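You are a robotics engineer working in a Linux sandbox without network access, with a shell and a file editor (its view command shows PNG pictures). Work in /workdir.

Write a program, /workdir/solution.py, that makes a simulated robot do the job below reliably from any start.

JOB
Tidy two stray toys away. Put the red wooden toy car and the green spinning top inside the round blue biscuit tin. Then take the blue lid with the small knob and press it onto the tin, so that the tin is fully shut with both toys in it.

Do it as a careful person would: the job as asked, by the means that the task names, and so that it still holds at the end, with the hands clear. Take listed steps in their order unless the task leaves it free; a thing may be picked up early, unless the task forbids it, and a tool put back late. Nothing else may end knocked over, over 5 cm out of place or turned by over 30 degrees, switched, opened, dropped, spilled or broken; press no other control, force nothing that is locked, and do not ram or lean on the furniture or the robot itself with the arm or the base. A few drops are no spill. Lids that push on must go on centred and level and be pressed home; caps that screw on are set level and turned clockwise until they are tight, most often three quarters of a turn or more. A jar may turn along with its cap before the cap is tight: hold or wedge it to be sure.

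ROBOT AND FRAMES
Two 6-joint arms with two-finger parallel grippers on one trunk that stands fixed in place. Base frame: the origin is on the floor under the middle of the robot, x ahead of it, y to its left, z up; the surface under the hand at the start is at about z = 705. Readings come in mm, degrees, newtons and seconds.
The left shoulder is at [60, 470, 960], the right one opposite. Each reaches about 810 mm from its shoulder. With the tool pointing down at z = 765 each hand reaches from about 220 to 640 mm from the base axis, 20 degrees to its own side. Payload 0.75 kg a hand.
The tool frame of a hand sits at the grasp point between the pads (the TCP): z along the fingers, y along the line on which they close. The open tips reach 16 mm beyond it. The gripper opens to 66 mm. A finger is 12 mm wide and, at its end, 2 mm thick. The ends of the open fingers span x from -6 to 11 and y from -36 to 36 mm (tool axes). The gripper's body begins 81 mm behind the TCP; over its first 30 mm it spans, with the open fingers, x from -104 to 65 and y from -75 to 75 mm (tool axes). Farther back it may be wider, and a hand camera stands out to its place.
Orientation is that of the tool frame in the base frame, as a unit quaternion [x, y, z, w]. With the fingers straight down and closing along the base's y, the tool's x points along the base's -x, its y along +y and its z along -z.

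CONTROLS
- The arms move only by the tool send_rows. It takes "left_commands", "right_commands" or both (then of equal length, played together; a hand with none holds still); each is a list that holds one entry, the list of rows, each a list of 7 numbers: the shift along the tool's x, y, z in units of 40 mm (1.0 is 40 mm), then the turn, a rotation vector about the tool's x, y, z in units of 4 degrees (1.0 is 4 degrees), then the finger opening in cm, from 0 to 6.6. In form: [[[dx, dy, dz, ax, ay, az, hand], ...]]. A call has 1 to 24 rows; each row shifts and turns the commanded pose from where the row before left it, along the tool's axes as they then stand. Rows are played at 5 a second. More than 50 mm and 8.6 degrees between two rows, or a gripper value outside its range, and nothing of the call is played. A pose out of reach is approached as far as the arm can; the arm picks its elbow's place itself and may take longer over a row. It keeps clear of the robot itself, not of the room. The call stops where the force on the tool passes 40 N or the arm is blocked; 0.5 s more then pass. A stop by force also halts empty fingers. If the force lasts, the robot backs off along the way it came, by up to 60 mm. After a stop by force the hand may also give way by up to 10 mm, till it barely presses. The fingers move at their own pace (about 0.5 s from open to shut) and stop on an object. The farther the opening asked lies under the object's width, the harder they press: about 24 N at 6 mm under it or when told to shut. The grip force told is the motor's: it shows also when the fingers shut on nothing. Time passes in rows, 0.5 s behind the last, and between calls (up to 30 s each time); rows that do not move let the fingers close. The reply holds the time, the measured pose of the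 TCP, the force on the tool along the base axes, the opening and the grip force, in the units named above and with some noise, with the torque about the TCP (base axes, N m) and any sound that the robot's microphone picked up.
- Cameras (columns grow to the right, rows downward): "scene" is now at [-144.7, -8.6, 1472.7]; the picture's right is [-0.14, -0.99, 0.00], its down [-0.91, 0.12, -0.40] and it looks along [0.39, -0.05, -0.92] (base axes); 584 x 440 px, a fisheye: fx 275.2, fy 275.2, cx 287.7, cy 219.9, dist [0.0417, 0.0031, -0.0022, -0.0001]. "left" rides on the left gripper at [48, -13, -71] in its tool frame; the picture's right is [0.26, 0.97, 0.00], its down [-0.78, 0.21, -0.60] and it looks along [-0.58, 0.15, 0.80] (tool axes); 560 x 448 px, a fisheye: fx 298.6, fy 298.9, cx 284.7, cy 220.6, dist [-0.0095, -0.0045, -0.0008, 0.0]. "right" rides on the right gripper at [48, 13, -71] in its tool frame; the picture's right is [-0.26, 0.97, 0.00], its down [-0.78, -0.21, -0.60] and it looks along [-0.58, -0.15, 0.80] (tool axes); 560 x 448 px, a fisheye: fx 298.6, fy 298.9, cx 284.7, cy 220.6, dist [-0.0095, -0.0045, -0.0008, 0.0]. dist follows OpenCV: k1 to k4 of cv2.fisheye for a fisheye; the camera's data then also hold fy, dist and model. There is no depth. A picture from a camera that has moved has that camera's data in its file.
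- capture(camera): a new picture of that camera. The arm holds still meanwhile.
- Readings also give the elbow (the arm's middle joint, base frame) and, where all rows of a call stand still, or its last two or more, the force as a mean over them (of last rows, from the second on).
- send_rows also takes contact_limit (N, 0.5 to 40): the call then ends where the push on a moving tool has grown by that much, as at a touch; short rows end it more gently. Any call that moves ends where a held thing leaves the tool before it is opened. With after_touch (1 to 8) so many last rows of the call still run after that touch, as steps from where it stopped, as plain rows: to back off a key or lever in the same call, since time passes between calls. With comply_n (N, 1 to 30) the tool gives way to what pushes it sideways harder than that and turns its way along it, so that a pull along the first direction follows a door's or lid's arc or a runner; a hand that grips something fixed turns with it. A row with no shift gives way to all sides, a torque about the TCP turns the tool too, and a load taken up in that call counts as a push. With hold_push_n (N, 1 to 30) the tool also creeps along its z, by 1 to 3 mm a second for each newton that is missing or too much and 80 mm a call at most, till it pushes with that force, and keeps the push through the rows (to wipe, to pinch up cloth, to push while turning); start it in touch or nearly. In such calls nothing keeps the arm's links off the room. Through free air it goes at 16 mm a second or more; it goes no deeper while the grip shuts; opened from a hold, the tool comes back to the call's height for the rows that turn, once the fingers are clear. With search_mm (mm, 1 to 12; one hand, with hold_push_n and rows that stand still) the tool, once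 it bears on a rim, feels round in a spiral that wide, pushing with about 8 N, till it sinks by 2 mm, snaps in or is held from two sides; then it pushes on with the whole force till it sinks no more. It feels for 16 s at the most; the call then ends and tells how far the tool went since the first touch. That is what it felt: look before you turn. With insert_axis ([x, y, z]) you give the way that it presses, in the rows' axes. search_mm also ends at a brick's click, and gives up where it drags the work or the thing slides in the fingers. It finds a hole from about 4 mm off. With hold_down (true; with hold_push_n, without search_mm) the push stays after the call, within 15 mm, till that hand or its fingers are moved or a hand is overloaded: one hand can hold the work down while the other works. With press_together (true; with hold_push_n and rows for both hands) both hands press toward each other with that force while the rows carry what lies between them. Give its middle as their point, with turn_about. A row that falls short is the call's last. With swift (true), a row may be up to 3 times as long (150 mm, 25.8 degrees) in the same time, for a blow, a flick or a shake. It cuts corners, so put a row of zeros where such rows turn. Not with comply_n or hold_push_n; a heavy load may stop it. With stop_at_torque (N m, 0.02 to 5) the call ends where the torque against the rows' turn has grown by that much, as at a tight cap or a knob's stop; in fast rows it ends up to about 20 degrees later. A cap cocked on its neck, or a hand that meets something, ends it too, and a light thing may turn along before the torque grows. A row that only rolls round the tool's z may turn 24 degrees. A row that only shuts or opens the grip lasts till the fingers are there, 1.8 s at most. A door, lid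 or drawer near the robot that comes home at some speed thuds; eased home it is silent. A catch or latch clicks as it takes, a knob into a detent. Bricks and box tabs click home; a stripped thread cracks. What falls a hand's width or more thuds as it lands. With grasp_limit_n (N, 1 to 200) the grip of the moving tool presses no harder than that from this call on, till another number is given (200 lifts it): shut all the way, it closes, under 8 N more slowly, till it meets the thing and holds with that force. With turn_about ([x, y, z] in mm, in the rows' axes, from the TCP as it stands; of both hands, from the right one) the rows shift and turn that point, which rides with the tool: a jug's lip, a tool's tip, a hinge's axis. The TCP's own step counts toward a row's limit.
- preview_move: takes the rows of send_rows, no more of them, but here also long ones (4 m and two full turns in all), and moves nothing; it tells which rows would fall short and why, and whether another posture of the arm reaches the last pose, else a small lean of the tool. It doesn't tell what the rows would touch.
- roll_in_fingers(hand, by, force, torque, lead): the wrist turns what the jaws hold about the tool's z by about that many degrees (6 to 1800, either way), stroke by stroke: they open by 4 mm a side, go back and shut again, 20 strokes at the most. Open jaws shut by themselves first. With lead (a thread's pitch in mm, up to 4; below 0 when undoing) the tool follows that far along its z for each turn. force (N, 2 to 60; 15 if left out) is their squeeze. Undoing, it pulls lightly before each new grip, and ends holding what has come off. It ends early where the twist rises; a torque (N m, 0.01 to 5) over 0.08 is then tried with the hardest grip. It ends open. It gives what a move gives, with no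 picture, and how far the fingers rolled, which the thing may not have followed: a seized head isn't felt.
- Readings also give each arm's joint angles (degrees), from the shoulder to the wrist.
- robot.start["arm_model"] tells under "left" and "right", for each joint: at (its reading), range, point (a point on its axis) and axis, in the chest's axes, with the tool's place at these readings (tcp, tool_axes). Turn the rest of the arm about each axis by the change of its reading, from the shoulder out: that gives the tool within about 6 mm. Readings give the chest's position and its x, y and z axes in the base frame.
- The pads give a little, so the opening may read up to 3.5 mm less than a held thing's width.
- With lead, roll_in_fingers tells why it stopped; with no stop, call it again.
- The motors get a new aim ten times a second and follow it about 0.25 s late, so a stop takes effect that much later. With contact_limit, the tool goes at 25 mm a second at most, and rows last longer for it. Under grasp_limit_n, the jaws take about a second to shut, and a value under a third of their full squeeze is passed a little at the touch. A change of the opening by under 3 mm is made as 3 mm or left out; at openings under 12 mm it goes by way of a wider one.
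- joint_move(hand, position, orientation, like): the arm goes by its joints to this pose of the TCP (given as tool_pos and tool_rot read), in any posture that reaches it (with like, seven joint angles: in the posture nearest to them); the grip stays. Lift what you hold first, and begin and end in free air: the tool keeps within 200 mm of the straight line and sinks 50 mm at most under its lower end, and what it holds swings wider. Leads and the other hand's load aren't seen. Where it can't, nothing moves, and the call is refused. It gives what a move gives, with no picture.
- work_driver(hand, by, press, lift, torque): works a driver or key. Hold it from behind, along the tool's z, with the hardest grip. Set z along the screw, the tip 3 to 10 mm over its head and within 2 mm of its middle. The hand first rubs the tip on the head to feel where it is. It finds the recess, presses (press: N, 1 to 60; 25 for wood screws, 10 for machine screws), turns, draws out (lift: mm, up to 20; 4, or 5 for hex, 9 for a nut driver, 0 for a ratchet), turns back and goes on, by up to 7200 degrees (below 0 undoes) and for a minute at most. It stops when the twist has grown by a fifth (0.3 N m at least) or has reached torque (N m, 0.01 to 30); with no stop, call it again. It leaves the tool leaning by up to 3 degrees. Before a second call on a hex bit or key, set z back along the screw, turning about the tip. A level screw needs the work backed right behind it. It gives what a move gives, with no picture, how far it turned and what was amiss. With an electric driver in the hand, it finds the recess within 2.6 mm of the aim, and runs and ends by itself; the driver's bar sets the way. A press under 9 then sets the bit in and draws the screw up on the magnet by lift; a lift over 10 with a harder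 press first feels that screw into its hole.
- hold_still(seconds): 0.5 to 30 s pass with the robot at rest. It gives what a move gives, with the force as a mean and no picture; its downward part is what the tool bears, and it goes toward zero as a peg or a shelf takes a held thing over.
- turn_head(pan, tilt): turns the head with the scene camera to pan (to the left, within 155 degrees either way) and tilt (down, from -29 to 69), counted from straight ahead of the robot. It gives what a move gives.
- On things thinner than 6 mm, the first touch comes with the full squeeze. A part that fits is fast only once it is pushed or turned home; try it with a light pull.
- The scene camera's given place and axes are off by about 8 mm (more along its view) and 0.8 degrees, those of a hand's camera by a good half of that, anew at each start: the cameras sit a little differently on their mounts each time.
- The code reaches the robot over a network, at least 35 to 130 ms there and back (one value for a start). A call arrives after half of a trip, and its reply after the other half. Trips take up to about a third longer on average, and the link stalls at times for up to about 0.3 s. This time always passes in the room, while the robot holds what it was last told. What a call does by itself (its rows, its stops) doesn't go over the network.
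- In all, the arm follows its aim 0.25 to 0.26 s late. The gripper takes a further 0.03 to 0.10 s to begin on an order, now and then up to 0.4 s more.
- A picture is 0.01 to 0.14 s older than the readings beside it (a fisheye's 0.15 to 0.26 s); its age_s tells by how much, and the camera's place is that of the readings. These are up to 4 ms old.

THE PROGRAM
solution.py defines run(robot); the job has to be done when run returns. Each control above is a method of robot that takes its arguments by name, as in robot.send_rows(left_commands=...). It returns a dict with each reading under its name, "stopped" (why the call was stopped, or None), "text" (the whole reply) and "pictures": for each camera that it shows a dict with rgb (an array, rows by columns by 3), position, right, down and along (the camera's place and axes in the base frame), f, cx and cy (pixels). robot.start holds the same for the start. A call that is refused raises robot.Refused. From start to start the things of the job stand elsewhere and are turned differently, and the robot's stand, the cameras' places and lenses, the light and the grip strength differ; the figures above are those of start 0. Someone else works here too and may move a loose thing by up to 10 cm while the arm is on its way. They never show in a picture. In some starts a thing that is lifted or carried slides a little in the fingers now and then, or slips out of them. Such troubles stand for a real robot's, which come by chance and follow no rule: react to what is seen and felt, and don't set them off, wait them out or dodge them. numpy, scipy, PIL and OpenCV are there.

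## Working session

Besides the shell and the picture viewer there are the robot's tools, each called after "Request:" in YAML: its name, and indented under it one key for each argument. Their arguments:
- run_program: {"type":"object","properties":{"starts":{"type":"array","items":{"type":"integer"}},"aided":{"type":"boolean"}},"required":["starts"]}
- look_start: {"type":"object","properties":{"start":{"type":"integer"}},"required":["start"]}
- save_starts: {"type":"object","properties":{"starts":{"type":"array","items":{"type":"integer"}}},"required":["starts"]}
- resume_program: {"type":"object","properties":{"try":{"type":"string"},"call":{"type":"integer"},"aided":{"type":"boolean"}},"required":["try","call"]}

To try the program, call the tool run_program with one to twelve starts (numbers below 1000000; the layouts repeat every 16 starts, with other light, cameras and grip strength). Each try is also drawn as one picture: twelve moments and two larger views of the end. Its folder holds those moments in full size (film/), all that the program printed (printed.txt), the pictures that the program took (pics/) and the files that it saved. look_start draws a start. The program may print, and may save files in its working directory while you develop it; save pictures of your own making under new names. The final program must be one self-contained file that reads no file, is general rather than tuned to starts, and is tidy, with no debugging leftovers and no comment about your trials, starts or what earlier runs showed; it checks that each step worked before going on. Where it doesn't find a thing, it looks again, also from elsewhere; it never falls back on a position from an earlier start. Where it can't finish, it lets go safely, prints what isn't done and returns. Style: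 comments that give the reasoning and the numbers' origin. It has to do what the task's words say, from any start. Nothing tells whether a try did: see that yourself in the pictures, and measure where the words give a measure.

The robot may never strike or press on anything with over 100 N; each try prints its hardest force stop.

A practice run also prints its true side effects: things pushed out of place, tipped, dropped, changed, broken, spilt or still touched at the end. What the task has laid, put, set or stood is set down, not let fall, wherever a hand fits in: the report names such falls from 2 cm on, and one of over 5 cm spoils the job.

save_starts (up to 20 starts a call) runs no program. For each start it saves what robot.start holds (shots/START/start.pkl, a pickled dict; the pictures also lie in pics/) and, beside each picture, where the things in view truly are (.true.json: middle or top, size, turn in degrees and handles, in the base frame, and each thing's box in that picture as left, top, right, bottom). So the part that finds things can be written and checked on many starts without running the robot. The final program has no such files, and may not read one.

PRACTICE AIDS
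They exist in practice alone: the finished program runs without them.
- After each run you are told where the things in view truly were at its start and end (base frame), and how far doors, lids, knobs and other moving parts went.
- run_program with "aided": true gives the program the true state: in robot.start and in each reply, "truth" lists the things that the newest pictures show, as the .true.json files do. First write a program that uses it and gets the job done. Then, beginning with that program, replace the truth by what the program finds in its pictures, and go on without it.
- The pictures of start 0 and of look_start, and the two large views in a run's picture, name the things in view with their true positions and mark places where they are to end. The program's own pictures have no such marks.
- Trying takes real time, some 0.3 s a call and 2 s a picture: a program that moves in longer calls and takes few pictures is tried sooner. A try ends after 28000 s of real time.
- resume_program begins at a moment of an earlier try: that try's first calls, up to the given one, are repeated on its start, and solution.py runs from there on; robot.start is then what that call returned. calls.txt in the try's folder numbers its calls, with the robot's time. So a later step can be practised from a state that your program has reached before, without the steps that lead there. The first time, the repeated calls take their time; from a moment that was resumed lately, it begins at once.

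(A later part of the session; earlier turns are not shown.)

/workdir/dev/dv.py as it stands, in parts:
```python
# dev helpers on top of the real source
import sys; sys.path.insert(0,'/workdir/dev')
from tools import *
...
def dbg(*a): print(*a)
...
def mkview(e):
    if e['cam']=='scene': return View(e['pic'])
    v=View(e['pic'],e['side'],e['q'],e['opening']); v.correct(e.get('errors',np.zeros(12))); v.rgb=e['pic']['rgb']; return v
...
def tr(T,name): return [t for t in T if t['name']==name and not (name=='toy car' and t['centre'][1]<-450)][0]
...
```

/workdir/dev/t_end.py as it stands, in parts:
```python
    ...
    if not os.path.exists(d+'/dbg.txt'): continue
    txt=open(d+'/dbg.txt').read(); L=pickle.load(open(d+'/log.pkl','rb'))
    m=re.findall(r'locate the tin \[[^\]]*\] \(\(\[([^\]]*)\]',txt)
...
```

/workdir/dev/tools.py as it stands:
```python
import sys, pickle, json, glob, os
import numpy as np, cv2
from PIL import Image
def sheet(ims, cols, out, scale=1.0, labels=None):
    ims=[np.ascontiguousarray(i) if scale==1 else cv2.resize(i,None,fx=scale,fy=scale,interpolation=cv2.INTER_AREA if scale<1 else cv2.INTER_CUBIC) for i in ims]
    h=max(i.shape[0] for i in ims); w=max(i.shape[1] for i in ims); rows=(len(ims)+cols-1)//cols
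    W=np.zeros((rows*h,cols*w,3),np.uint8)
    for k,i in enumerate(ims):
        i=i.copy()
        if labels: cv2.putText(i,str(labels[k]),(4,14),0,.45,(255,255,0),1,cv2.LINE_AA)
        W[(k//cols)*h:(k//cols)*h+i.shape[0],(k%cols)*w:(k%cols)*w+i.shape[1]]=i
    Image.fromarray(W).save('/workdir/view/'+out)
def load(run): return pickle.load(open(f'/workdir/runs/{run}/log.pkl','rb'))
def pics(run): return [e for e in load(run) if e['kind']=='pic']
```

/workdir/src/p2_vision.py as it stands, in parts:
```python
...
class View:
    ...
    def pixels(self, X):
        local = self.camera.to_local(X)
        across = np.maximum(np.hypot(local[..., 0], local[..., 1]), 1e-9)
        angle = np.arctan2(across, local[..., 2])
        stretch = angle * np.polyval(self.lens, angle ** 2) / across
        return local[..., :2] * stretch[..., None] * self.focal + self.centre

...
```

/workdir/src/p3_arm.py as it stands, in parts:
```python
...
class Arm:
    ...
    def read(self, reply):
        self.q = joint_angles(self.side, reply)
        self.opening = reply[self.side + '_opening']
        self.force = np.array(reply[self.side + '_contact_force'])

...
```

Request:
run_program:
  starts: [121,122,123,124,125,126,127,128,129,130,131,132]
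  aided: true

```text
start 121: the program ran to its end; ended at 309 s after 195 calls; force stops 0; side effects: none; picture: runs/020_start121/film.png
truly, at the start (base frame, mm): toy car middle [366.0, 210.0, 736.0], turned -159.0 degrees; biscuit tin middle [375.0, -11.0, 747.0], turned 167.0 degrees; spinning top middle [553.0, 56.0, 728.0], turned 174.0 degrees; rear wheels of the red toy car middle [400.0, 223.0, 721.0], turned to 0.0 degrees (shut 0.0, open 360.0); front wheels of the red toy car middle [332.0, 197.0, 721.0], turned to 0.0 degrees (shut 0.0, open 360.0); lid middle [450.0, -250.0, 722.0], turned -90.0 degrees; left birch drawer middle [431.0, 194.0, 591.0], slid to 0.0 (shut 0.0, open 304.0); blue stacking ring middle [635.0, -20.0, 714.0], turned -90.0 degrees
truly, at the end (base frame, mm): biscuit tin middle [373.0, -14.0, 747.0], turned 167.0 degrees; toy car middle [410.0, -524.0, 736.0], turned -90.0 degrees; rear wheels of the blue toy car middle [410.0, -488.0, 721.0], turned to 0.0 degrees (shut 0.0, open 360.0); front wheels of the blue toy car middle [410.0, -560.0, 721.0], turned to 0.0 degrees (shut 0.0, open 360.0); glockenspiel mallet middle [562.0, -420.0, 713.0], turned -90.0 degrees; toy glockenspiel middle [650.0, -420.0, 718.0], turned -90.0 degrees; sponge middle [585.0, -635.0, 721.0]
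truly, parts that move: rear wheels of the red toy car turns from 0 (shut) to 360 (open) degrees: 0 at the start, 0 to 3.4 on the way, 3.2 at the end; front wheels of the red toy car turns from 0 (shut) to 360 (open) degrees: 0 at the start, -0.8 to 0.4 on the way, -0.8 at the end; left birch drawer slides from 0 (shut) to 304 (open) mm: 0 at the start, 0 to 0 on the way, 0 at the end; rear wheels of the blue toy car turns from 0 (shut) to 360 (open) degrees: 0 at the start, 0 to 0 on the way, 0 at the end; front wheels of the blue toy car turns from 0 (shut) to 360 (open) degrees: 0 at the start, 0 to 0 on the way, 0 at the end; middle birch drawer slides from 0 (shut) to 304 (open) mm: 0 at the start, 0 to 0 on the way, 0 at the end; shape sorter lid turns from 0 (shut) to 115 (open) degrees: -0 at the start, -0 to -0 on the way, -0 at the end
[93] !! stopped in row 5 (left hand): the held thing left the tool; the commanded pose is now the measured one
Trying again: stopped in row 5 (left hand): the held thing left the tool; the commanded pose is now the measur
[186] !!  snap
[191] end [(([-3.1, -2.7, -0.1]), (0.7), (1.0)), (([-4.8, -1. , -3.]), (2.5), (0.71))] True TRUE [0. 0. 46.] t

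start 122: the program ran to its end; ended at 256 s after 169 calls; force stops 0; side effects: none; picture: runs/020_start122/film.png
truly, at the start (base frame, mm): toy car middle [367.0, 306.0, 736.0], turned -143.0 degrees; biscuit tin middle [330.0, -30.0, 747.0], turned -90.0 degrees; spinning top middle [553.0, 72.0, 728.0], turned 95.0 degrees; lid middle [400.0, -250.0, 722.0], turned -90.0 degrees; front wheels of the red toy car middle [338.0, 284.0, 721.0], turned to 0.0 degrees (shut 0.0, open 360.0); blue cylinder block middle [608.0, -143.0, 724.0], turned -73.0 degrees; green hexagon block middle [608.0, -249.0, 724.0], turned -39.0 degrees; yellow triangle block middle [635.0, -193.0, 724.0], turned -56.0 degrees; rear wheels of the red toy car middle [396.0, 328.0, 721.0], turned to 0.0 degrees (shut 0.0, open 360.0); red cube block middle [630.0, -90.0, 721.0], turned -90.0 degrees; blue stacking ring middle [585.0, -20.0, 714.0], turned -90.0 degrees; rear wheels of the blue toy car middle [360.0, -488.0, 721.0], turned to 0.0 degrees (shut 0.0, open 360.0); glockenspiel mallet middle [512.0, -420.0, 713.0], turned -90.0 degrees; toy car middle [360.0, -524.0, 736.0], turned -90.0 degrees; toy glockenspiel middle [600.0, -420.0, 718.0], turned -90.0 degrees; shape sorter lid middle [763.0, -165.0, 794.0], turned to -0.0 degrees (shut 0.0, open 115.0)
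truly, at the end (base frame, mm): biscuit tin middle [330.0, -30.0, 747.0], turned -90.0 degrees; toy car middle [360.0, -524.0, 736.0], turned -90.0 degrees; rear wheels of the blue toy car middle [360.0, -488.0, 721.0], turned to 0.0 degrees (shut 0.0, open 360.0); front wheels of the blue toy car middle [360.0, -560.0, 721.0], turned to 0.0 degrees (shut 0.0, open 360.0); glockenspiel mallet middle [512.0, -420.0, 713.0], turned -90.0 degrees; toy glockenspiel middle [600.0, -420.0, 718.0], turned -90.0 degrees; sponge middle [535.0, -635.0, 721.0]; green hexagon block middle [608.0, -249.0, 724.0], turned -39.0 degrees
truly, parts that move: front wheels of the red toy car turns from 0 (shut) to 360 (open) degrees: 0 at the start, -0.2 to 5.9 on the way, 5.9 at the end; rear wheels of the red toy car turns from 0 (shut) to 360 (open) degrees: 0 at the start, 0 to 1.9 on the way, 0.6 at the end; rear wheels of the blue toy car turns from 0 (shut) to 360 (open) degrees: 0 at the start, 0 to 0 on the way, 0 at the end; shape sorter lid turns from 0 (shut) to 115 (open) degrees: -0 at the start, -0 to -0 on the way, -0 at the end; front wheels of the blue toy car turns from 0 (shut) to 360 (open) degrees: 0 at the start, 0 to 0 on the way, 0 at the end; middle birch drawer slides from 0 (shut) to 304 (open) mm: 0 at the start, 0 to 0 on the way, 0 at the end; left birch drawer slides from 0 (shut) to 304 (open) mm: 0 at the start, 0 to 0 on the way, 0 at the end; top grey drawer slides from 0 (shut) to 296 (open) mm: 0 at the start, 0 to 0 on the way, 0 at the end
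[158] !!  snap
[165] end [(([-0.8, 0.6, -0.2]), (0.5), (0.88)), (([-0.9, 1.3, -0.]), (1.0), (0.65))] True TRUE [0. 0. 46.] ti

start 123: the program ran to its end; ended at 269 s after 179 calls; force stops 0; side effects: none; picture: runs/020_start123/film.png
truly, at the start (base frame, mm): toy car middle [465.0, 205.0, 736.0], turned -112.0 degrees; biscuit tin middle [294.0, -106.0, 747.0], turned 2.0 degrees; spinning top middle [485.0, -31.0, 728.0], turned -42.0 degrees; front wheels of the red toy car middle [452.0, 171.0, 721.0], turned to -0.0 degrees (shut 0.0, open 360.0); rear wheels of the red toy car middle [478.0, 239.0, 721.0], turned to -0.0 degrees (shut 0.0, open 360.0); lid middle [400.0, -350.0, 722.0], turned -90.0 degrees; blue stacking ring middle [585.0, -120.0, 714.0], turned -90.0 degrees; left birch drawer middle [381.0, 94.0, 591.0], slid to 0.0 (shut 0.0, open 304.0); green stacking ring middle [665.0, -65.0, 714.0], turned -90.0 degrees
truly, at the end (base frame, mm): biscuit tin middle [294.0, -104.0, 747.0], turned 2.0 degrees; rear wheels of the blue toy car middle [360.0, -588.0, 721.0], turned to 0.0 degrees (shut 0.0, open 360.0); toy car middle [360.0, -624.0, 736.0], turned -90.0 degrees; front wheels of the blue toy car middle [360.0, -660.0, 721.0], turned to 0.0 degrees (shut 0.0, open 360.0); glockenspiel mallet middle [512.0, -520.0, 713.0], turned -90.0 degrees; lid middle [294.0, -104.0, 793.0], turned -52.0 degrees; toy glockenspiel middle [600.0, -520.0, 718.0], turned -90.0 degrees; green hexagon block middle [608.0, -349.0, 724.0], turned -39.0 degrees; middle birch drawer middle [381.0, -328.0, 591.0], slid to 0.0 (shut 0.0, open 304.0); yellow triangle block middle [635.0, -293.0, 724.0], turned -56.0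 degrees; blue cylinder block middle [608.0, -243.0, 724.0], turned -73.0 degrees
truly, parts that move: front wheels of the red toy car turns from 0 (shut) to 360 (open) degrees: -0 at the start, -0 to 567.9 on the way, 567.6 at the end; rear wheels of the red toy car turns from 0 (shut) to 360 (open) degrees: -0 at the start, -0 to 551.9 on the way, 543.1 at the end; left birch drawer slides from 0 (shut) to 304 (open) mm: 0 at the start, 0 to 0 on the way, 0 at the end; rear wheels of the blue toy car turns from 0 (shut) to 360 (open) degrees: 0 at the start, 0 to 0 on the way, 0 at the end; front wheels of the blue toy car turns from 0 (shut) to 360 (open) degrees: 0 at the start, 0 to 0 on the way, 0 at the end; middle birch drawer slides from 0 (shut) to 304 (open) mm: 0 at the start, 0 to 0 on the way, 0 at the end; top grey drawer slides from 0 (shut) to 296 (open) mm: 0 at the start, 0 to 0 on the way, 0 at the end; shape sorter lid turns from 0 (shut) to 115 (open) degrees: -0 at the start, -0 to -0 on the way, -0 at the end
Trying again: the red car is not where it was.
[168] !!  snap
[175] end [(([1.8, 2.3, -0.5]), (1.4), (0.92)), (([1.4, 3.6, -1.7]), (1.0), (0.66))] True TRUE [0. 0. 46.] til

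start 124: the program ran to its end; ended at 244 s after 165 calls; force stops 0; side effects: none; picture: runs/020_start124/film.png
truly, at the start (base frame, mm): toy car middle [340.0, 177.0, 736.0], turned -87.0 degrees; biscuit tin middle [324.0, -66.0, 747.0], turned 83.0 degrees; spinning top middle [520.0, 42.0, 728.0], turned 42.0 degrees; front wheels of the red toy car middle [342.0, 141.0, 721.0], turned to 0.0 degrees (shut 0.0, open 360.0); rear wheels of the red toy car middle [338.0, 213.0, 721.0], turned to 0.0 degrees (shut 0.0, open 360.0); lid middle [400.0, -300.0, 722.0], turned -90.0 degrees; blue cylinder block middle [608.0, -193.0, 724.0], turned -73.0 degrees; green hexagon block middle [608.0, -299.0, 724.0], turned -39.0 degrees; blue stacking ring middle [585.0, -70.0, 714.0], turned -90.0 degrees; yellow triangle block middle [635.0, -243.0, 724.0], turned -56.0 degrees; red cube block middle [630.0, -140.0, 721.0], turned -90.0 degrees; rear wheels of the blue toy car middle [360.0, -538.0, 721.0], turned to 0.0 degrees (shut 0.0, open 360.0); green stacking ring middle [665.0, -15.0, 714.0], turned -90.0 degrees; glockenspiel mallet middle [512.0, -470.0, 713.0], turned -90.0 degrees; toy glockenspiel middle [600.0, -470.0, 718.0], turned -90.0 degrees; toy car middle [360.0, -574.0, 736.0], turned -90.0 degrees
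truly, at the end (base frame, mm): biscuit tin middle [325.0, -64.0, 747.0], turned 83.0 degrees; rear wheels of the blue toy car middle [360.0, -538.0, 721.0], turned to 0.0 degrees (shut 0.0, open 360.0); toy car middle [360.0, -574.0, 736.0], turned -90.0 degrees; front wheels of the blue toy car middle [360.0, -610.0, 721.0], turned to 0.0 degrees (shut 0.0, open 360.0); glockenspiel mallet middle [512.0, -470.0, 713.0], turned -90.0 degrees; toy glockenspiel middle [600.0, -470.0, 718.0], turned -90.0 degrees; lid middle [325.0, -64.0, 793.0], turned -59.0 degrees; green hexagon block middle [608.0, -299.0, 724.0], turned -39.0 degrees; middle birch drawer middle [381.0, -278.0, 591.0], slid to 0.0 (shut 0.0, open 304.0); sponge middle [535.0, -685.0, 721.0]
truly, parts that move: front wheels of the red toy car turns from 0 (shut) to 360 (open) degrees: 0 at the start, 0 to 2 on the way, 1.5 at the end; rear wheels of the red toy car turns from 0 (shut) to 360 (open) degrees: 0 at the start, -7.5 to 8.8 on the way, -7.4 at the end; rear wheels of the blue toy car turns from 0 (shut) to 360 (open) degrees: 0 at the start, 0 to 0 on the way, 0 at the end; shape sorter lid turns from 0 (shut) to 115 (open) degrees: -0 at the start, -0 to -0 on the way, -0 at the end; front wheels of the blue toy car turns from 0 (shut) to 360 (open) degrees: 0 at the start, 0 to 0 on the way, 0 at the end; middle birch drawer slides from 0 (shut) to 304 (open) mm: 0 at the start, 0 to 0 on the way, 0 at the end; left birch drawer slides from 0 (shut) to 304 (open) mm: 0 at the start, 0 to 0 on the way, 0 at the end
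[153] !!  snap
[161] end [(([0.4, 1.9, -0.1]), (0.6), (1.0)), (([-1.2, -0. , -1.8]), (0.4), (0.64))] True TRUE [0. 0. 46.] ti

start 125: the program ran to its end; ended at 274 s after 171 calls; force stops 0; side effects: none; picture: runs/020_start125/film.png
truly, at the start (base frame, mm): toy car middle [357.0, 145.0, 736.0], turned 16.0 degrees; biscuit tin middle [330.0, -80.0, 747.0], turned -90.0 degrees; spinning top middle [510.0, 3.0, 728.0], turned 4.0 degrees; rear wheels of the red toy car middle [322.0, 135.0, 721.0], turned to -0.0 degrees (shut 0.0, open 360.0); front wheels of the red toy car middle [392.0, 155.0, 721.0], turned to -0.0 degrees (shut 0.0, open 360.0); lid middle [400.0, -300.0, 722.0], turned -90.0 degrees; blue stacking ring middle [585.0, -70.0, 714.0], turned -90.0 degrees; green hexagon block middle [608.0, -299.0, 724.0], turned -39.0 degrees; blue cylinder block middle [608.0, -193.0, 724.0], turned -73.0 degrees; yellow triangle block middle [635.0, -243.0, 724.0], turned -56.0 degrees
truly, at the end (base frame, mm): biscuit tin middle [324.0, -83.0, 747.0], turned -89.0 degrees; rear wheels of the blue toy car middle [360.0, -538.0, 721.0], turned to 0.0 degrees (shut 0.0, open 360.0); toy car middle [360.0, -574.0, 736.0], turned -90.0 degrees; front wheels of the blue toy car middle [360.0, -610.0, 721.0], turned to 0.0 degrees (shut 0.0, open 360.0); glockenspiel mallet middle [512.0, -470.0, 713.0], turned -90.0 degrees; lid middle [324.0, -83.0, 793.0], turned -63.0 degrees; toy glockenspiel middle [600.0, -470.0, 718.0], turned -90.0 degrees; green hexagon block middle [608.0, -299.0, 724.0], turned -39.0 degrees; middle birch drawer middle [381.0, -278.0, 591.0], slid to 0.0 (shut 0.0, open 304.0); sponge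 middle [535.0, -685.0, 721.0]
truly, parts that move: rear wheels of the red toy car turns from 0 (shut) to 360 (open) degrees: -0 at the start, -9.5 to 2.9 on the way, -6.4 at the end; front wheels of the red toy car turns from 0 (shut) to 360 (open) degrees: -0 at the start, -0 to 6.1 on the way, 6 at the end; rear wheels of the blue toy car turns from 0 (shut) to 360 (open) degrees: 0 at the start, 0 to 0 on the way, 0 at the end; front wheels of the blue toy car turns from 0 (shut) to 360 (open) degrees: 0 at the start, 0 to 0 on the way, 0 at the end; middle birch drawer slides from 0 (shut) to 304 (open) mm: 0 at the start, 0 to 0 on the way, 0 at the end; left birch drawer slides from 0 (shut) to 304 (open) mm: 0 at the start, 0 to 0 on the way, 0 at the end; shape sorter lid turns from 0 (shut) to 115 (open) degrees: -0 at the start, -0 to -0 on the way, -0 at the end
[161] !!  snap
[167] end [(([-6.3, -3. , -0.7]), (0.8), (0.95)), (([-5.7, -5.8, -2.2]), (0.1), (0.64))] True TRUE [0. 0. 46.]

start 126: the program ran to its end; ended at 265 s after 170 calls; force stops 0; side effects: none; picture: runs/020_start126/film.png
truly, at the start (base frame, mm): toy car middle [343.0, 103.0, 736.0], turned 127.0 degrees; biscuit tin middle [330.0, -80.0, 747.0], turned -90.0 degrees; spinning top middle [518.0, 11.0, 728.0], turned 2.0 degrees; front wheels of the red toy car middle [321.0, 132.0, 721.0], turned to 0.0 degrees (shut 0.0, open 360.0); rear wheels of the red toy car middle [365.0, 74.0, 721.0], turned to 0.0 degrees (shut 0.0, open 360.0); lid middle [400.0, -300.0, 722.0], turned -90.0 degrees; green hexagon block middle [608.0, -299.0, 724.0], turned -39.0 degrees; glockenspiel mallet middle [512.0, -470.0, 713.0], turned -90.0 degrees; toy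 glockenspiel middle [600.0, -470.0, 718.0], turned -90.0 degrees; yellow triangle block middle [635.0, -243.0, 724.0], turned -56.0 degrees; rear wheels of the blue toy car middle [360.0, -538.0, 721.0], turned to 0.0 degrees (shut 0.0, open 360.0); toy car middle [360.0, -574.0, 736.0], turned -90.0 degrees; blue cylinder block middle [608.0, -193.0, 724.0], turned -73.0 degrees; front wheels of the blue toy car middle [360.0, -610.0, 721.0], turned to 0.0 degrees (shut 0.0, open 360.0); shape sorter lid middle [763.0, -215.0, 794.0], turned to -0.0 degrees (shut 0.0, open 115.0); blue stacking ring middle [585.0, -70.0, 714.0], turned -90.0 degrees
truly, at the end (base frame, mm): biscuit tin middle [331.0, -80.0, 747.0], turned -90.0 degrees; rear wheels of the blue toy car middle [360.0, -538.0, 721.0], turned to 0.0 degrees (shut 0.0, open 360.0); toy car middle [360.0, -574.0, 736.0], turned -90.0 degrees; front wheels of the blue toy car middle [360.0, -610.0, 721.0], turned to 0.0 degrees (shut 0.0, open 360.0); glockenspiel mallet middle [512.0, -470.0, 713.0], turned -90.0 degrees; toy glockenspiel middle [600.0, -470.0, 718.0], turned -90.0 degrees; lid middle [331.0, -80.0, 794.0], turned -60.0 degrees; green hexagon block middle [608.0, -299.0, 724.0], turned -39.0 degrees; sponge middle [535.0, -685.0, 721.0]; middle birch drawer middle [381.0, -278.0, 591.0], slid to 0.0 (shut 0.0, open 304.0)
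truly, parts that move: front wheels of the red toy car turns from 0 (shut) to 360 (open) degrees: 0 at the start, -5 to 6.1 on the way, 6.1 at the end; rear wheels of the red toy car turns from 0 (shut) to 360 (open) degrees: 0 at the start, -0.5 to 3.3 on the way, 3 at the end; rear wheels of the blue toy car turns from 0 (shut) to 360 (open) degrees: 0 at the start, 0 to 0 on the way, 0 at the end; front wheels of the blue toy car turns from 0 (shut) to 360 (open) degrees: 0 at the start, 0 to 0 on the way, 0 at the end; shape sorter lid turns from 0 (shut) to 115 (open) degrees: -0 at the start, -0 to -0 on the way, -0 at the end; music box crank turns from 0 (shut) to 360 (open) degrees: -0 at the start, -0 to -0 on the way, -0 at the end; middle birch drawer slides from 0 (shut) to 304 (open) mm: 0 at the start, 0 to 0 on the way, 0 at the end; left birch drawer slides from 0 (shut) to 304 (open) mm: 0 at the start, 0 to 0 on the way, 0 at the end
[150] !!  snap
[166] end [(([1.1, 0.1, 1.4]), (0.5), (0.95)), (([0.8, -1.3, -1.]), (0.9), (0.69))] True TRUE [0. 0. 47.] tilt

start 127: the program ran to its end; ended at 239 s after 166 calls; force stops 0; side effects: none; picture: runs/020_start127/film.png
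truly, at the start (base frame, mm): toy car middle [317.0, 154.0, 736.0], turned 147.0 degrees; biscuit tin middle [327.0, -69.0, 747.0], turned 84.0 degrees; spinning top middle [501.0, -60.0, 728.0], turned -158.0 degrees; rear wheels of the red toy car middle [347.0, 134.0, 721.0], turned to 0.0 degrees (shut 0.0, open 360.0); front wheels of the red toy car middle [287.0, 174.0, 721.0], turned to 0.0 degrees (shut 0.0, open 360.0); lid middle [400.0, -300.0, 722.0], turned -90.0 degrees
truly, at the end (base frame, mm): biscuit tin middle [326.0, -71.0, 747.0], turned 84.0 degrees; rear wheels of the blue toy car middle [360.0, -538.0, 721.0], turned to 0.0 degrees (shut 0.0, open 360.0); toy car middle [360.0, -574.0, 736.0], turned -90.0 degrees; front wheels of the blue toy car middle [360.0, -610.0, 721.0], turned to 0.0 degrees (shut 0.0, open 360.0); glockenspiel mallet middle [512.0, -470.0, 713.0], turned -90.0 degrees; toy glockenspiel middle [600.0, -470.0, 718.0], turned -90.0 degrees; lid middle [326.0, -71.0, 794.0], turned -59.0 degrees; green hexagon block middle [608.0, -299.0, 724.0], turned -39.0 degrees; sponge middle [535.0, -685.0, 721.0]; middle birch drawer middle [381.0, -278.0, 591.0], slid to 0.0 (shut 0.0, open 304.0)
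truly, parts that move: rear wheels of the red toy car turns from 0 (shut) to 360 (open) degrees: 0 at the start, -4.1 to 0 on the way, -4.1 at the end; front wheels of the red toy car turns from 0 (shut) to 360 (open) degrees: 0 at the start, -0.5 to 1.1 on the way, 1.1 at the end; rear wheels of the blue toy car turns from 0 (shut) to 360 (open) degrees: 0 at the start, 0 to 0 on the way, 0 at the end; front wheels of the blue toy car turns from 0 (shut) to 360 (open) degrees: 0 at the start, 0 to 0 on the way, 0 at the end; middle birch drawer slides from 0 (shut) to 304 (open) mm: 0 at the start, 0 to 0 on the way, 0 at the end; left birch drawer slides from 0 (shut) to 304 (open) mm: 0 at the start, 0 to 0 on the way, 0 at the end; shape sorter lid turns from 0 (shut) to 115 (open) degrees: -0 at the start, -0 to -0 on the way, -0 at the end
[146] !!  snap
[162] end [(([-1.2, -1.8, 1.2]), (0.3), (0.98)), (([-2.5, -1.7, -0.5]), (0.7), (0.72))] True TRUE [0. 0. 47.]

start 128: the program ran to its end; ended at 239 s after 152 calls; force stops 0; side effects: none; picture: runs/020_start128/film.png
truly, at the start (base frame, mm): toy car middle [428.0, 160.0, 736.0], turned -3.0 degrees; biscuit tin middle [297.0, -135.0, 747.0], turned 88.0 degrees; spinning top middle [469.0, -43.0, 728.0], turned -75.0 degrees; lid middle [400.0, -350.0, 722.0], turned -90.0 degrees; green hexagon block middle [608.0, -349.0, 724.0], turned -39.0 degrees; blue cylinder block middle [608.0, -243.0, 724.0], turned -73.0 degrees; yellow triangle block middle [635.0, -293.0, 724.0], turned -56.0 degrees; rear wheels of the red toy car middle [392.0, 162.0, 721.0], turned to -0.0 degrees (shut 0.0, open 360.0); glockenspiel mallet middle [512.0, -520.0, 713.0], turned -90.0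 degrees; red cube block middle [630.0, -190.0, 721.0], turned -90.0 degrees; toy glockenspiel middle [600.0, -520.0, 718.0], turned -90.0 degrees; front wheels of the red toy car middle [464.0, 158.0, 721.0], turned to -0.0 degrees (shut 0.0, open 360.0); rear wheels of the blue toy car middle [360.0, -588.0, 721.0], turned to 0.0 degrees (shut 0.0, open 360.0); blue stacking ring middle [585.0, -120.0, 714.0], turned -90.0 degrees; shape sorter lid middle [763.0, -265.0, 794.0], turned to -0.0 degrees (shut 0.0, open 115.0); toy car middle [360.0, -624.0, 736.0], turned -90.0 degrees
truly, at the end (base frame, mm): biscuit tin middle [298.0, -135.0, 747.0], turned 88.0 degrees; rear wheels of the blue toy car middle [360.0, -588.0, 721.0], turned to 0.0 degrees (shut 0.0, open 360.0); toy car middle [360.0, -624.0, 736.0], turned -90.0 degrees; front wheels of the blue toy car middle [360.0, -660.0, 721.0], turned to 0.0 degrees (shut 0.0, open 360.0); lid middle [298.0, -135.0, 793.0], turned -55.0 degrees; glockenspiel mallet middle [512.0, -520.0, 713.0], turned -90.0 degrees; toy glockenspiel middle [600.0, -520.0, 718.0], turned -90.0 degrees; green hexagon block middle [608.0, -349.0, 724.0], turned -39.0 degrees; middle birch drawer middle [381.0, -328.0, 591.0], slid to 0.0 (shut 0.0, open 304.0); yellow triangle block middle [635.0, -293.0, 724.0], turned -56.0 degrees; blue cylinder block middle [608.0, -243.0, 724.0], turned -73.0 degrees
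truly, parts that move: rear wheels of the red toy car turns from 0 (shut) to 360 (open) degrees: -0 at the start, -23.5 to 0.8 on the way, -23.5 at the end; front wheels of the red toy car turns from 0 (shut) to 360 (open) degrees: -0 at the start, -1.5 to 9.1 on the way, 8.2 at the end; rear wheels of the blue toy car turns from 0 (shut) to 360 (open) degrees: 0 at the start, 0 to 0 on the way, 0 at the end; shape sorter lid turns from 0 (shut) to 115 (open) degrees: -0 at the start, -0 to -0 on the way, -0 at the end; front wheels of the blue toy car turns from 0 (shut) to 360 (open) degrees: 0 at the start, 0 to 0 on the way, 0 at the end; middle birch drawer slides from 0 (shut) to 304 (open) mm: 0 at the start, 0 to 0 on the way, 0 at the end; top grey drawer slides from 0 (shut) to 296 (open) mm: 0 at the start, 0 to 0 on the way, 0 at the end; left birch drawer slides from 0 (shut) to 304 (open) mm: 0 at the start, 0 to 0 on the way, 0 at the end
[132] !!  snap
[148] end [(([0.5, 0.4, 0.]), (0.5), (0.89)), (([1.5, -1.7, -1.4]), (0.4), (0.63))] True TRUE [0. 0. 46.] tilt

start 129: the program ran to its end; ended at 278 s after 175 calls; force stops 0; side effects: none; picture: runs/020_start129/film.png
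truly, at the start (base frame, mm): toy car middle [438.0, 84.0, 736.0], turned 165.0 degrees; biscuit tin middle [330.0, -80.0, 747.0], turned -90.0 degrees; spinning top middle [483.0, -77.0, 728.0], turned 167.0 degrees; front wheels of the red toy car middle [403.0, 93.0, 721.0], turned to -0.0 degrees (shut 0.0, open 360.0); rear wheels of the red toy car middle [473.0, 75.0, 721.0], turned to -0.0 degrees (shut 0.0, open 360.0); lid middle [400.0, -300.0, 722.0], turned -90.0 degrees; blue stacking ring middle [585.0, -70.0, 714.0], turned -90.0 degrees; left birch drawer middle [381.0, 144.0, 591.0], slid to 0.0 (shut 0.0, open 304.0); green stacking ring middle [665.0, -15.0, 714.0], turned -90.0 degrees; red cube block middle [630.0, -140.0, 721.0], turned -90.0 degrees; blue cylinder block middle [608.0, -193.0, 724.0], turned -73.0 degrees
truly, at the end (base frame, mm): biscuit tin middle [330.0, -80.0, 747.0], turned -90.0 degrees; rear wheels of the blue toy car middle [360.0, -538.0, 721.0], turned to 0.0 degrees (shut 0.0, open 360.0); toy car middle [360.0, -574.0, 736.0], turned -90.0 degrees; front wheels of the blue toy car middle [360.0, -610.0, 721.0], turned to 0.0 degrees (shut 0.0, open 360.0); glockenspiel mallet middle [512.0, -470.0, 713.0], turned -90.0 degrees; toy glockenspiel middle [600.0, -470.0, 718.0], turned -90.0 degrees; lid middle [330.0, -80.0, 793.0], turned -62.0 degrees; green hexagon block middle [608.0, -299.0, 724.0], turned -39.0 degrees; sponge middle [535.0, -685.0, 721.0]; middle birch drawer middle [381.0, -278.0, 591.0], slid to 0.0 (shut 0.0, open 304.0)
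truly, parts that move: front wheels of the red toy car turns from 0 (shut) to 360 (open) degrees: -0 at the start, -0 to 2.4 on the way, 2.3 at the end; rear wheels of the red toy car turns from 0 (shut) to 360 (open) degrees: -0 at the start, -0.3 to 9.1 on the way, -0.3 at the end; left birch drawer slides from 0 (shut) to 304 (open) mm: 0 at the start, 0 to 0 on the way, 0 at the end; rear wheels of the blue toy car turns from 0 (shut) to 360 (open) degrees: 0 at the start, 0 to 0 on the way, 0 at the end; front wheels of the blue toy car turns from 0 (shut) to 360 (open) degrees: 0 at the start, 0 to 0 on the way, 0 at the end; middle birch drawer slides from 0 (shut) to 304 (open) mm: 0 at the start, 0 to 0 on the way, 0 at the end; shape sorter lid turns from 0 (shut) to 115 (open) degrees: -0 at the start, -0 to -0 on the way, -0 at the end
Trying again: the green top is not where it was.
[164] !!  snap
[171] end [(([-0.1, 0.4, -0.2]), (0.4), (0.91)), (([0.1, 1.4, -1.3]), (1.7), (0.63))] True TRUE [0. 0. 46.] ti

start 130: the program ran to its end; ended at 324 s after 203 calls; force stops 0; side effects: none; picture: runs/020_start130/film.png
truly, at the start (base frame, mm): toy car middle [419.0, 165.0, 736.0], turned 120.0 degrees; biscuit tin middle [361.0, -60.0, 747.0], turned -89.0 degrees; spinning top middle [521.0, -5.0, 728.0], turned 141.0 degrees; rear wheels of the red toy car middle [437.0, 134.0, 721.0], turned to 0.0 degrees (shut 0.0, open 360.0); front wheels of the red toy car middle [401.0, 196.0, 721.0], turned to 0.0 degrees (shut 0.0, open 360.0); lid middle [450.0, -300.0, 722.0], turned -90.0 degrees; left birch drawer middle [431.0, 144.0, 591.0], slid to 0.0 (shut 0.0, open 304.0); blue stacking ring middle [635.0, -70.0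, 714.0], turned -90.0 degrees; blue cylinder block middle [658.0, -193.0, 724.0], turned -73.0 degrees; rear wheels of the blue toy car middle [410.0, -538.0, 721.0], turned to 0.0 degrees (shut 0.0, open 360.0); green hexagon block middle [658.0, -299.0, 724.0], turned -39.0 degrees; middle birch drawer middle [431.0, -278.0, 591.0], slid to 0.0 (shut 0.0, open 304.0); yellow triangle block middle [685.0, -243.0, 724.0], turned -56.0 degrees; toy car middle [410.0, -574.0, 736.0], turned -90.0 degrees
truly, at the end (base frame, mm): biscuit tin middle [361.0, -63.0, 747.0], turned -89.0 degrees; rear wheels of the blue toy car middle [410.0, -538.0, 721.0], turned to 0.0 degrees (shut 0.0, open 360.0); toy car middle [410.0, -574.0, 736.0], turned -90.0 degrees; front wheels of the blue toy car middle [410.0, -610.0, 721.0], turned to 0.0 degrees (shut 0.0, open 360.0); glockenspiel mallet middle [562.0, -470.0, 713.0], turned -90.0 degrees; lid middle [361.0, -63.0, 793.0], turned -59.0 degrees; toy glockenspiel middle [650.0, -470.0, 718.0], turned -90.0 degrees; middle birch drawer middle [431.0, -278.0, 591.0], slid to 0.0 (shut 0.0, open 304.0)
truly, parts that move: rear wheels of the red toy car turns from 0 (shut) to 360 (open) degrees: 0 at the start, -73.9 to 143.7 on the way, 122.8 at the end; front wheels of the red toy car turns from 0 (shut) to 360 (open) degrees: 0 at the start, -0.1 to 262.8 on the way, 262 at the end; left birch drawer slides from 0 (shut) to 304 (open) mm: 0 at the start, 0 to 0 on the way, 0 at the end; rear wheels of the blue toy car turns from 0 (shut) to 360 (open) degrees: 0 at the start, 0 to 0 on the way, 0 at the end; middle birch drawer slides from 0 (shut) to 304 (open) mm: 0 at the start, 0 to 0 on the way, 0 at the end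; front wheels of the blue toy car turns from 0 (shut) to 360 (open) degrees: 0 at the start, 0 to 0 on the way, 0 at the end; shape sorter lid turns from 0 (shut) to 115 (open) degrees: -0 at the start, -0 to -0 on the way, -0 at the end; top grey drawer slides from 0 (shut) to 296 (open) mm: 0 at the start, 0 to 0 on the way, 0 at the end
[47] !! stopped in row 6 (left hand): the held thing left the tool; the commanded pose is now the measured one
Trying again: stopped in row 6 (left hand): the held thing left the tool; the commanded pose is now the measur
Trying again: the red car is not where it was.
[190] !!  snap
[199] end [(([0.4, -3.1, -0.4]), (0.8), (1.0)), (([-0.3, -2. , -2.1]), (1.0), (0.66))] True TRUE [0. 0. 46.] t

start 131: the program ran to its end; ended at 262 s after 163 calls; force stops 0; side effects: none; picture: runs/020_start131/film.png
truly, at the start (base frame, mm): toy car middle [455.0, 175.0, 736.0], turned -8.0 degrees; biscuit tin middle [330.0, -130.0, 747.0], turned -90.0 degrees; spinning top middle [520.0, -12.0, 728.0], turned 119.0 degrees; rear wheels of the red toy car middle [419.0, 180.0, 721.0], turned to 0.0 degrees (shut 0.0, open 360.0); front wheels of the red toy car middle [491.0, 170.0, 721.0], turned to 0.0 degrees (shut 0.0, open 360.0); lid middle [400.0, -350.0, 722.0], turned -90.0 degrees; blue stacking ring middle [585.0, -120.0, 714.0], turned -90.0 degrees; blue cylinder block middle [608.0, -243.0, 724.0], turned -73.0 degrees
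truly, at the end (base frame, mm): biscuit tin middle [331.0, -130.0, 747.0], turned -90.0 degrees; rear wheels of the blue toy car middle [360.0, -588.0, 721.0], turned to 0.0 degrees (shut 0.0, open 360.0); toy car middle [360.0, -624.0, 736.0], turned -90.0 degrees; front wheels of the blue toy car middle [360.0, -660.0, 721.0], turned to 0.0 degrees (shut 0.0, open 360.0); lid middle [331.0, -129.0, 794.0], turned -56.0 degrees; glockenspiel mallet middle [512.0, -520.0, 713.0], turned -90.0 degrees; toy glockenspiel middle [600.0, -520.0, 718.0], turned -90.0 degrees; green hexagon block middle [608.0, -349.0, 724.0], turned -39.0 degrees; middle birch drawer middle [381.0, -328.0, 591.0], slid to 0.0 (shut 0.0, open 304.0); yellow triangle block middle [635.0, -293.0, 724.0], turned -56.0 degrees; blue cylinder block middle [608.0, -243.0, 724.0], turned -73.0 degrees
truly, parts that move: rear wheels of the red toy car turns from 0 (shut) to 360 (open) degrees: 0 at the start, -24.5 to 0 on the way, -22.2 at the end; front wheels of the red toy car turns from 0 (shut) to 360 (open) degrees: 0 at the start, -0.5 to 47.5 on the way, 47.4 at the end; rear wheels of the blue toy car turns from 0 (shut) to 360 (open) degrees: 0 at the start, 0 to 0 on the way, 0 at the end; front wheels of the blue toy car turns from 0 (shut) to 360 (open) degrees: 0 at the start, 0 to 0 on the way, 0 at the end; middle birch drawer slides from 0 (shut) to 304 (open) mm: 0 at the start, 0 to 0 on the way, 0 at the end; top grey drawer slides from 0 (shut) to 296 (open) mm: 0 at the start, 0 to 0 on the way, 0 at the end; shape sorter lid turns from 0 (shut) to 115 (open) degrees: -0 at the start, -0 to -0 on the way, -0 at the end; left birch drawer slides from 0 (shut) to 304 (open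) mm: 0 at the start, 0 to 0 on the way, 0 at the end
[153] !!  snap
[159] end [(([1.4, 0.8, 0.4]), (0.6), (0.86)), (([0.8, 1.9, -1.1]), (0.9), (0.71))] True TRUE [0. 1. 47.] tilt

start 132: the program ran to its end; ended at 258 s after 158 calls; force stops 0; side effects: none; picture: runs/020_start132/film.png
truly, at the start (base frame, mm): toy car middle [474.0, 109.0, 736.0], turned -56.0 degrees; biscuit tin middle [382.0, -113.0, 747.0], turned 6.0 degrees; spinning top middle [585.0, -30.0, 728.0], turned 92.0 degrees; rear wheels of the red toy car middle [454.0, 139.0, 721.0], turned to -0.0 degrees (shut 0.0, open 360.0); front wheels of the red toy car middle [494.0, 79.0, 721.0], turned to -0.0 degrees (shut 0.0, open 360.0); lid middle [450.0, -350.0, 722.0], turned -90.0 degrees; left birch drawer middle [431.0, 94.0, 591.0], slid to 0.0 (shut 0.0, open 304.0); blue stacking ring middle [635.0, -120.0, 714.0], turned -90.0 degrees
truly, at the end (base frame, mm): biscuit tin middle [382.0, -113.0, 747.0], turned 6.0 degrees; rear wheels of the blue toy car middle [410.0, -588.0, 721.0], turned to 0.0 degrees (shut 0.0, open 360.0); toy car middle [410.0, -624.0, 736.0], turned -90.0 degrees; front wheels of the blue toy car middle [410.0, -660.0, 721.0], turned to 0.0 degrees (shut 0.0, open 360.0); lid middle [382.0, -113.0, 793.0], turned -58.0 degrees; glockenspiel mallet middle [562.0, -520.0, 713.0], turned -90.0 degrees; middle birch drawer middle [431.0, -328.0, 591.0], slid to 0.0 (shut 0.0, open 304.0)
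truly, parts that move: rear wheels of the red toy car turns from 0 (shut) to 360 (open) degrees: -0 at the start, -31.2 to 2 on the way, -31.2 at the end; front wheels of the red toy car turns from 0 (shut) to 360 (open) degrees: -0 at the start, -9.7 to 8.3 on the way, 8 at the end; left birch drawer slides from 0 (shut) to 304 (open) mm: 0 at the start, 0 to 0 on the way, 0 at the end; rear wheels of the blue toy car turns from 0 (shut) to 360 (open) degrees: 0 at the start, 0 to 0 on the way, 0 at the end; front wheels of the blue toy car turns from 0 (shut) to 360 (open) degrees: 0 at the start, 0 to 0 on the way, 0 at the end; middle birch drawer slides from 0 (shut) to 304 (open) mm: 0 at the start, 0 to 0 on the way, 0 at the end; shape sorter lid turns from 0 (shut) to 115 (open) degrees: -0 at the start, -0 to -0 on the way, -0 at the end
[147] !!  snap
[154] end [(([0.1, 0.6, -1.2]), (0.6), (1.0)), (([-0. , 1.9, -1.9]), (0.9), (0.7))] True TRUE [0. 0. 46.] tilt
```

```bash
cd /workdir; python3 dev/t_sum.py 020; python3 dev/t_moves.py 018 020; grep -E "hover|low|press|offset" runs/020_start125/dbg.txt | cut -c1-160
```

```text
020/121 cal .52 loc 9 .85 last .87 held .60 6 watch .84 1 in .87 l37/2 l48/2 l48/2 r20/2 hov ['2 0'] low 2 F34 again 1
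020/122 cal - loc 6 .87 last .84 held .60 5 watch .73 1 in .91 l38/1 l49/4 r19/2 hov ['0 -2'] low 1 F31 again 0
020/123 cal .67 loc 8 .87 last .84 held .64 5 watch .60 3 in .00 l37/1 r49/2 r19/1 hov ['3 -3'] low 2 F31 again 1
020/124 cal - loc 6 .85 last .90 held .60 4 watch .75 2 in .82 l37/4 l49/1 r18/2 hov ['-1 0'] low 1 F32 again 0
020/125 cal .50 loc 7 .92 last .86 held .57 5 watch .69 2 in .73 l37/1 r48/2 r19/1 hov ['2 0'] low 3 F34 again 0
020/126 cal .52 loc 7 .94 last .87 held .57 11 watch .69 2 in .79 l37/4 r49/2 r18/1 hov ['0 -1'] low 1 F34 again 0
020/127 cal .86 loc 6 .89 last .86 held .57 3 watch .72 1 in .84 l38/1 r49/2 r19/1 hov ['2 0'] low 2 F29 again 0
020/128 cal .78 loc 6 .86 last .86 held .58 4 watch .59 2 in .85 l38/3 r48/2 r18/1 hov ['0 1'] low 1 F31 again 0
020/129 cal - loc 8 .86 last .86 held .61 3 watch .71 2 in .82 l38/3 r46/1 r20/1 hov ['1 -2'] low 1 F36 again 1
020/130 cal .72 loc 11 .85 last .89 held .60 8 watch .77 1 in .87 l37/1 l37/1 r48/1 r19/1 hov ['-1 1'] low 2 F31 again 2
020/131 cal .79 loc 7 .85 last .79 held .61 3 watch .70 1 in .88 l37/2 r48/2 r19/1 hov ['0 -1'] low 1 F33 again 0
020/132 cal .68 loc 6 .91 last .91 held .68 6 watch .74 2 in .84 l37/2 r44/2 r20/2 hov ['1 -2'] low 1 F35 again 0
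   slip 47 [[437.0, 82.0, 839.0]]
   slip 73 [[426.0, 84.0, 841.0]]
018_start113 toy car 63 -> 81 [430  85 736] 159 -> [400  57 736] 177 tilt 0 d 41 dir -137 to tin 154
   slip 99 [[407.0, 52.0, 842.0]]
018_start113 toy car 90 -> 106 [400  57 736] 177 -> [414  60 736] -168 tilt 0 d 14 dir 12 to tin 163
   slip 157 [[493.0, -80.0, 769.0]]
018_start113 spinning top 152 -> 164 [483 -77 728] 167 -> [508 -55 731] 132 tilt 67 d 33 dir 41 to tin 180
018_start115 toy car 38 -> 41 [455 175 736] -8 -> [613 178 736] -6 tilt 0 d 158 dir 1 to tin 418
018_start120 toy car 38 -> 41 [362 228 736] -120 -> [330 172 736] -120 tilt 0 d 64 dir -120 to tin 184
   slip 62 [[329.0, 170.0, 841.0]]
018_start120 toy car 56 -> 69 [330 172 736] -120 -> [337 183 736] -124 tilt 0 d 13 dir 58 to tin 193
   slip 93 [[552.0, 57.0, 827.0]]
020_start121 spinning top 86 -> 102 [553  56 728] 174 -> [535  67 727] -179 tilt 32 d 21 dir 149 to tin 178
020_start123 toy car 38 -> 41 [465 205 736] -112 -> [409  64 736] -112 tilt 0 d 152 dir -112 to tin 205
020_start129 spinning top 78 -> 81 [483 -77 728] 167 -> [ 535 -155  727] 51 tilt 16 d 94 dir -56 to tin 218
   slip 47 [[420.0, 159.0, 840.0]]
020_start130 toy car 58 -> 62 [425 161 736] 120 -> [419 229 736] 117 tilt 0 d 68 dir 95 to tin 295
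[132] offset [-1.4 -1.5 94.6] kin [-2.4 -1. 96.7] TRUE [0. -1. 71.] tilt 1
[135] hover [0.2 0.4 90.2] TRUE [2. 0. 67.] tilt 1
[138] low [-0.3 2.2 82.] [1.2 2.] [-4.7 -7.6 15.5] TRUE [4. 1. 57.] tilt 3
[144] low [-2. -3. 80.7] [1.7 0.4] [-2.7 -2.4 11.3] TRUE [3. 0. 55.] tilt 3
[150] low [-4.8 -5.2 74.7] [2. 1.6] [-0.7 -4.4 4.4] TRUE [-1. 0. 49.] tilt 2
[151] press [-4.5 -5.3 74.1] [8.2 11. -2.6] False
[152] press [-4.2 -5. 73.8] [6.9 10.4 -1.2] False
[153] press [-4.1 -4.8 73.8] [2.4 3.7 0.3] False
[154] press [-3.4 -3.9 73.6] [3.4 6.5 0.8] False
[155] press [-3. -3. 73.6] [2.4 3.1 3.1] False
[156] press [-2.8 -2.7 73.5] [0.3 0.5 4.4] False
[157] press [-2. -1.7 73.] [2.7 4.2 3.5] False
[158] press [-2.2 -1.9 72.5] [-2.4 -3.4 4.4] False
[159] press [-1.9 -1.6 72.3] [0.6 -0.1 6.9] False
[160] press [-1.7 -1.3 71.8] [1.5 1.8 9.5] False
[161] press [-1.7 -1.6 71.2] [-0.8 -0.6 12.4] True
[162] press [-1.7 -1.6 71.] [0.1 0.1 16.9] True
[163] press [-1.6 -1.5 70.9] [1.8 1.8 20.5] True
```

```bash
cd /workdir && grep -E "in tin|down|place|calibration" runs/020_start123/dbg.txt runs/020_start122/dbg.txt | cut -c1-170; cat > /tmp/t2.py <<'E'
import sys,re; sys.path.insert(0,'/workdir/dev')
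from dv import *
from PIL import Image
ims=[]
for d in sorted(glob.glob('/workdir/runs/020_*')):
    txt=open(d+'/dbg.txt').read(); L=pickle.load(open(d+'/log.pkl','rb'))
    c=int(re.findall(r'\[(\d+)\] in tin',txt)[-1])
    e=[e for e in L if e['kind']=='pic' and e['call']<=c][-1]; v=mkview(e)
    t=tr(e['truth'],'biscuit tin'); u=v.pixels(np.array(t['centre'],float)).astype(int)
    im=np.pad(v.rgb,((160,160),(160,160),(0,0)))[u[1]:u[1]+320,u[0]:u[0]+320].copy()
    cv2.putText(im,d[-3:],(5,20),0,.6,(255,255,0),2); ims.append(im)
Image.fromarray(np.vstack([np.hstack(ims[k:k+4]) for k in (0,4,8)])).save('/workdir/view/a.png')
E
python3 /tmp/t2.py
```

```text
runs/020_start123/dbg.txt:[30] calibration [0.67, 0.64, 0.61]
runs/020_start123/dbg.txt:[64] place 7 (15, ([21.9, 19.7, 7.]), 'bend', 37)
runs/020_start123/dbg.txt:[75] down [0.2 -0.1 -0.2] [-10.1 24.5 4.5]
runs/020_start123/dbg.txt:[83] in tin the red car [29.1 24. 25.] (([22.8, 20. , 38.]), (0.96))
runs/020_start123/dbg.txt:[107] place 5 (0, ([-12.1, -37.1, 33.7]), 'bend', 98)
runs/020_start123/dbg.txt:[118] down [1. -0.1 -0.1] [-6.1 -9.4 5.4]
runs/020_start123/dbg.txt:[126] in tin the red car [29.1 23.9 25.] (([22.8, 20.2, 38.1]), (0.91))
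runs/020_start123/dbg.txt:[126] in tin the green top [-7. -27.9 25.] None
runs/020_start122/dbg.txt:[30] calibration [1.22, 0.81, 0.81]
runs/020_start122/dbg.txt:[49] place 2 (0, ([-32.1, 8.5, 6.]), 'bend', 54)
runs/020_start122/dbg.txt:[60] down [-0.3 -1.1 -0.] [1.4 -3.9 3.1]
runs/020_start122/dbg.txt:[68] in tin the red car [-29.4 8.2 25.] (([-30.7, 7.7, 38.5]), (0.96))
runs/020_start122/dbg.txt:[92] place 3 (15, ([47.2, -13.1, 28.9]), 'bend', 50)
runs/020_start122/dbg.txt:[107] down [-0.1 -0.1 0.5] [-10.5 19.2 5.5]
runs/020_start122/dbg.txt:[116] in tin the red car [-29. 8.4 25.] (([-31. , 7.4, 38.8]), (0.95))
runs/020_start122/dbg.txt:[116] in tin the green top [46. -14.1 25.] (([37.3, -15.7, 23.9]), (0.91))
```

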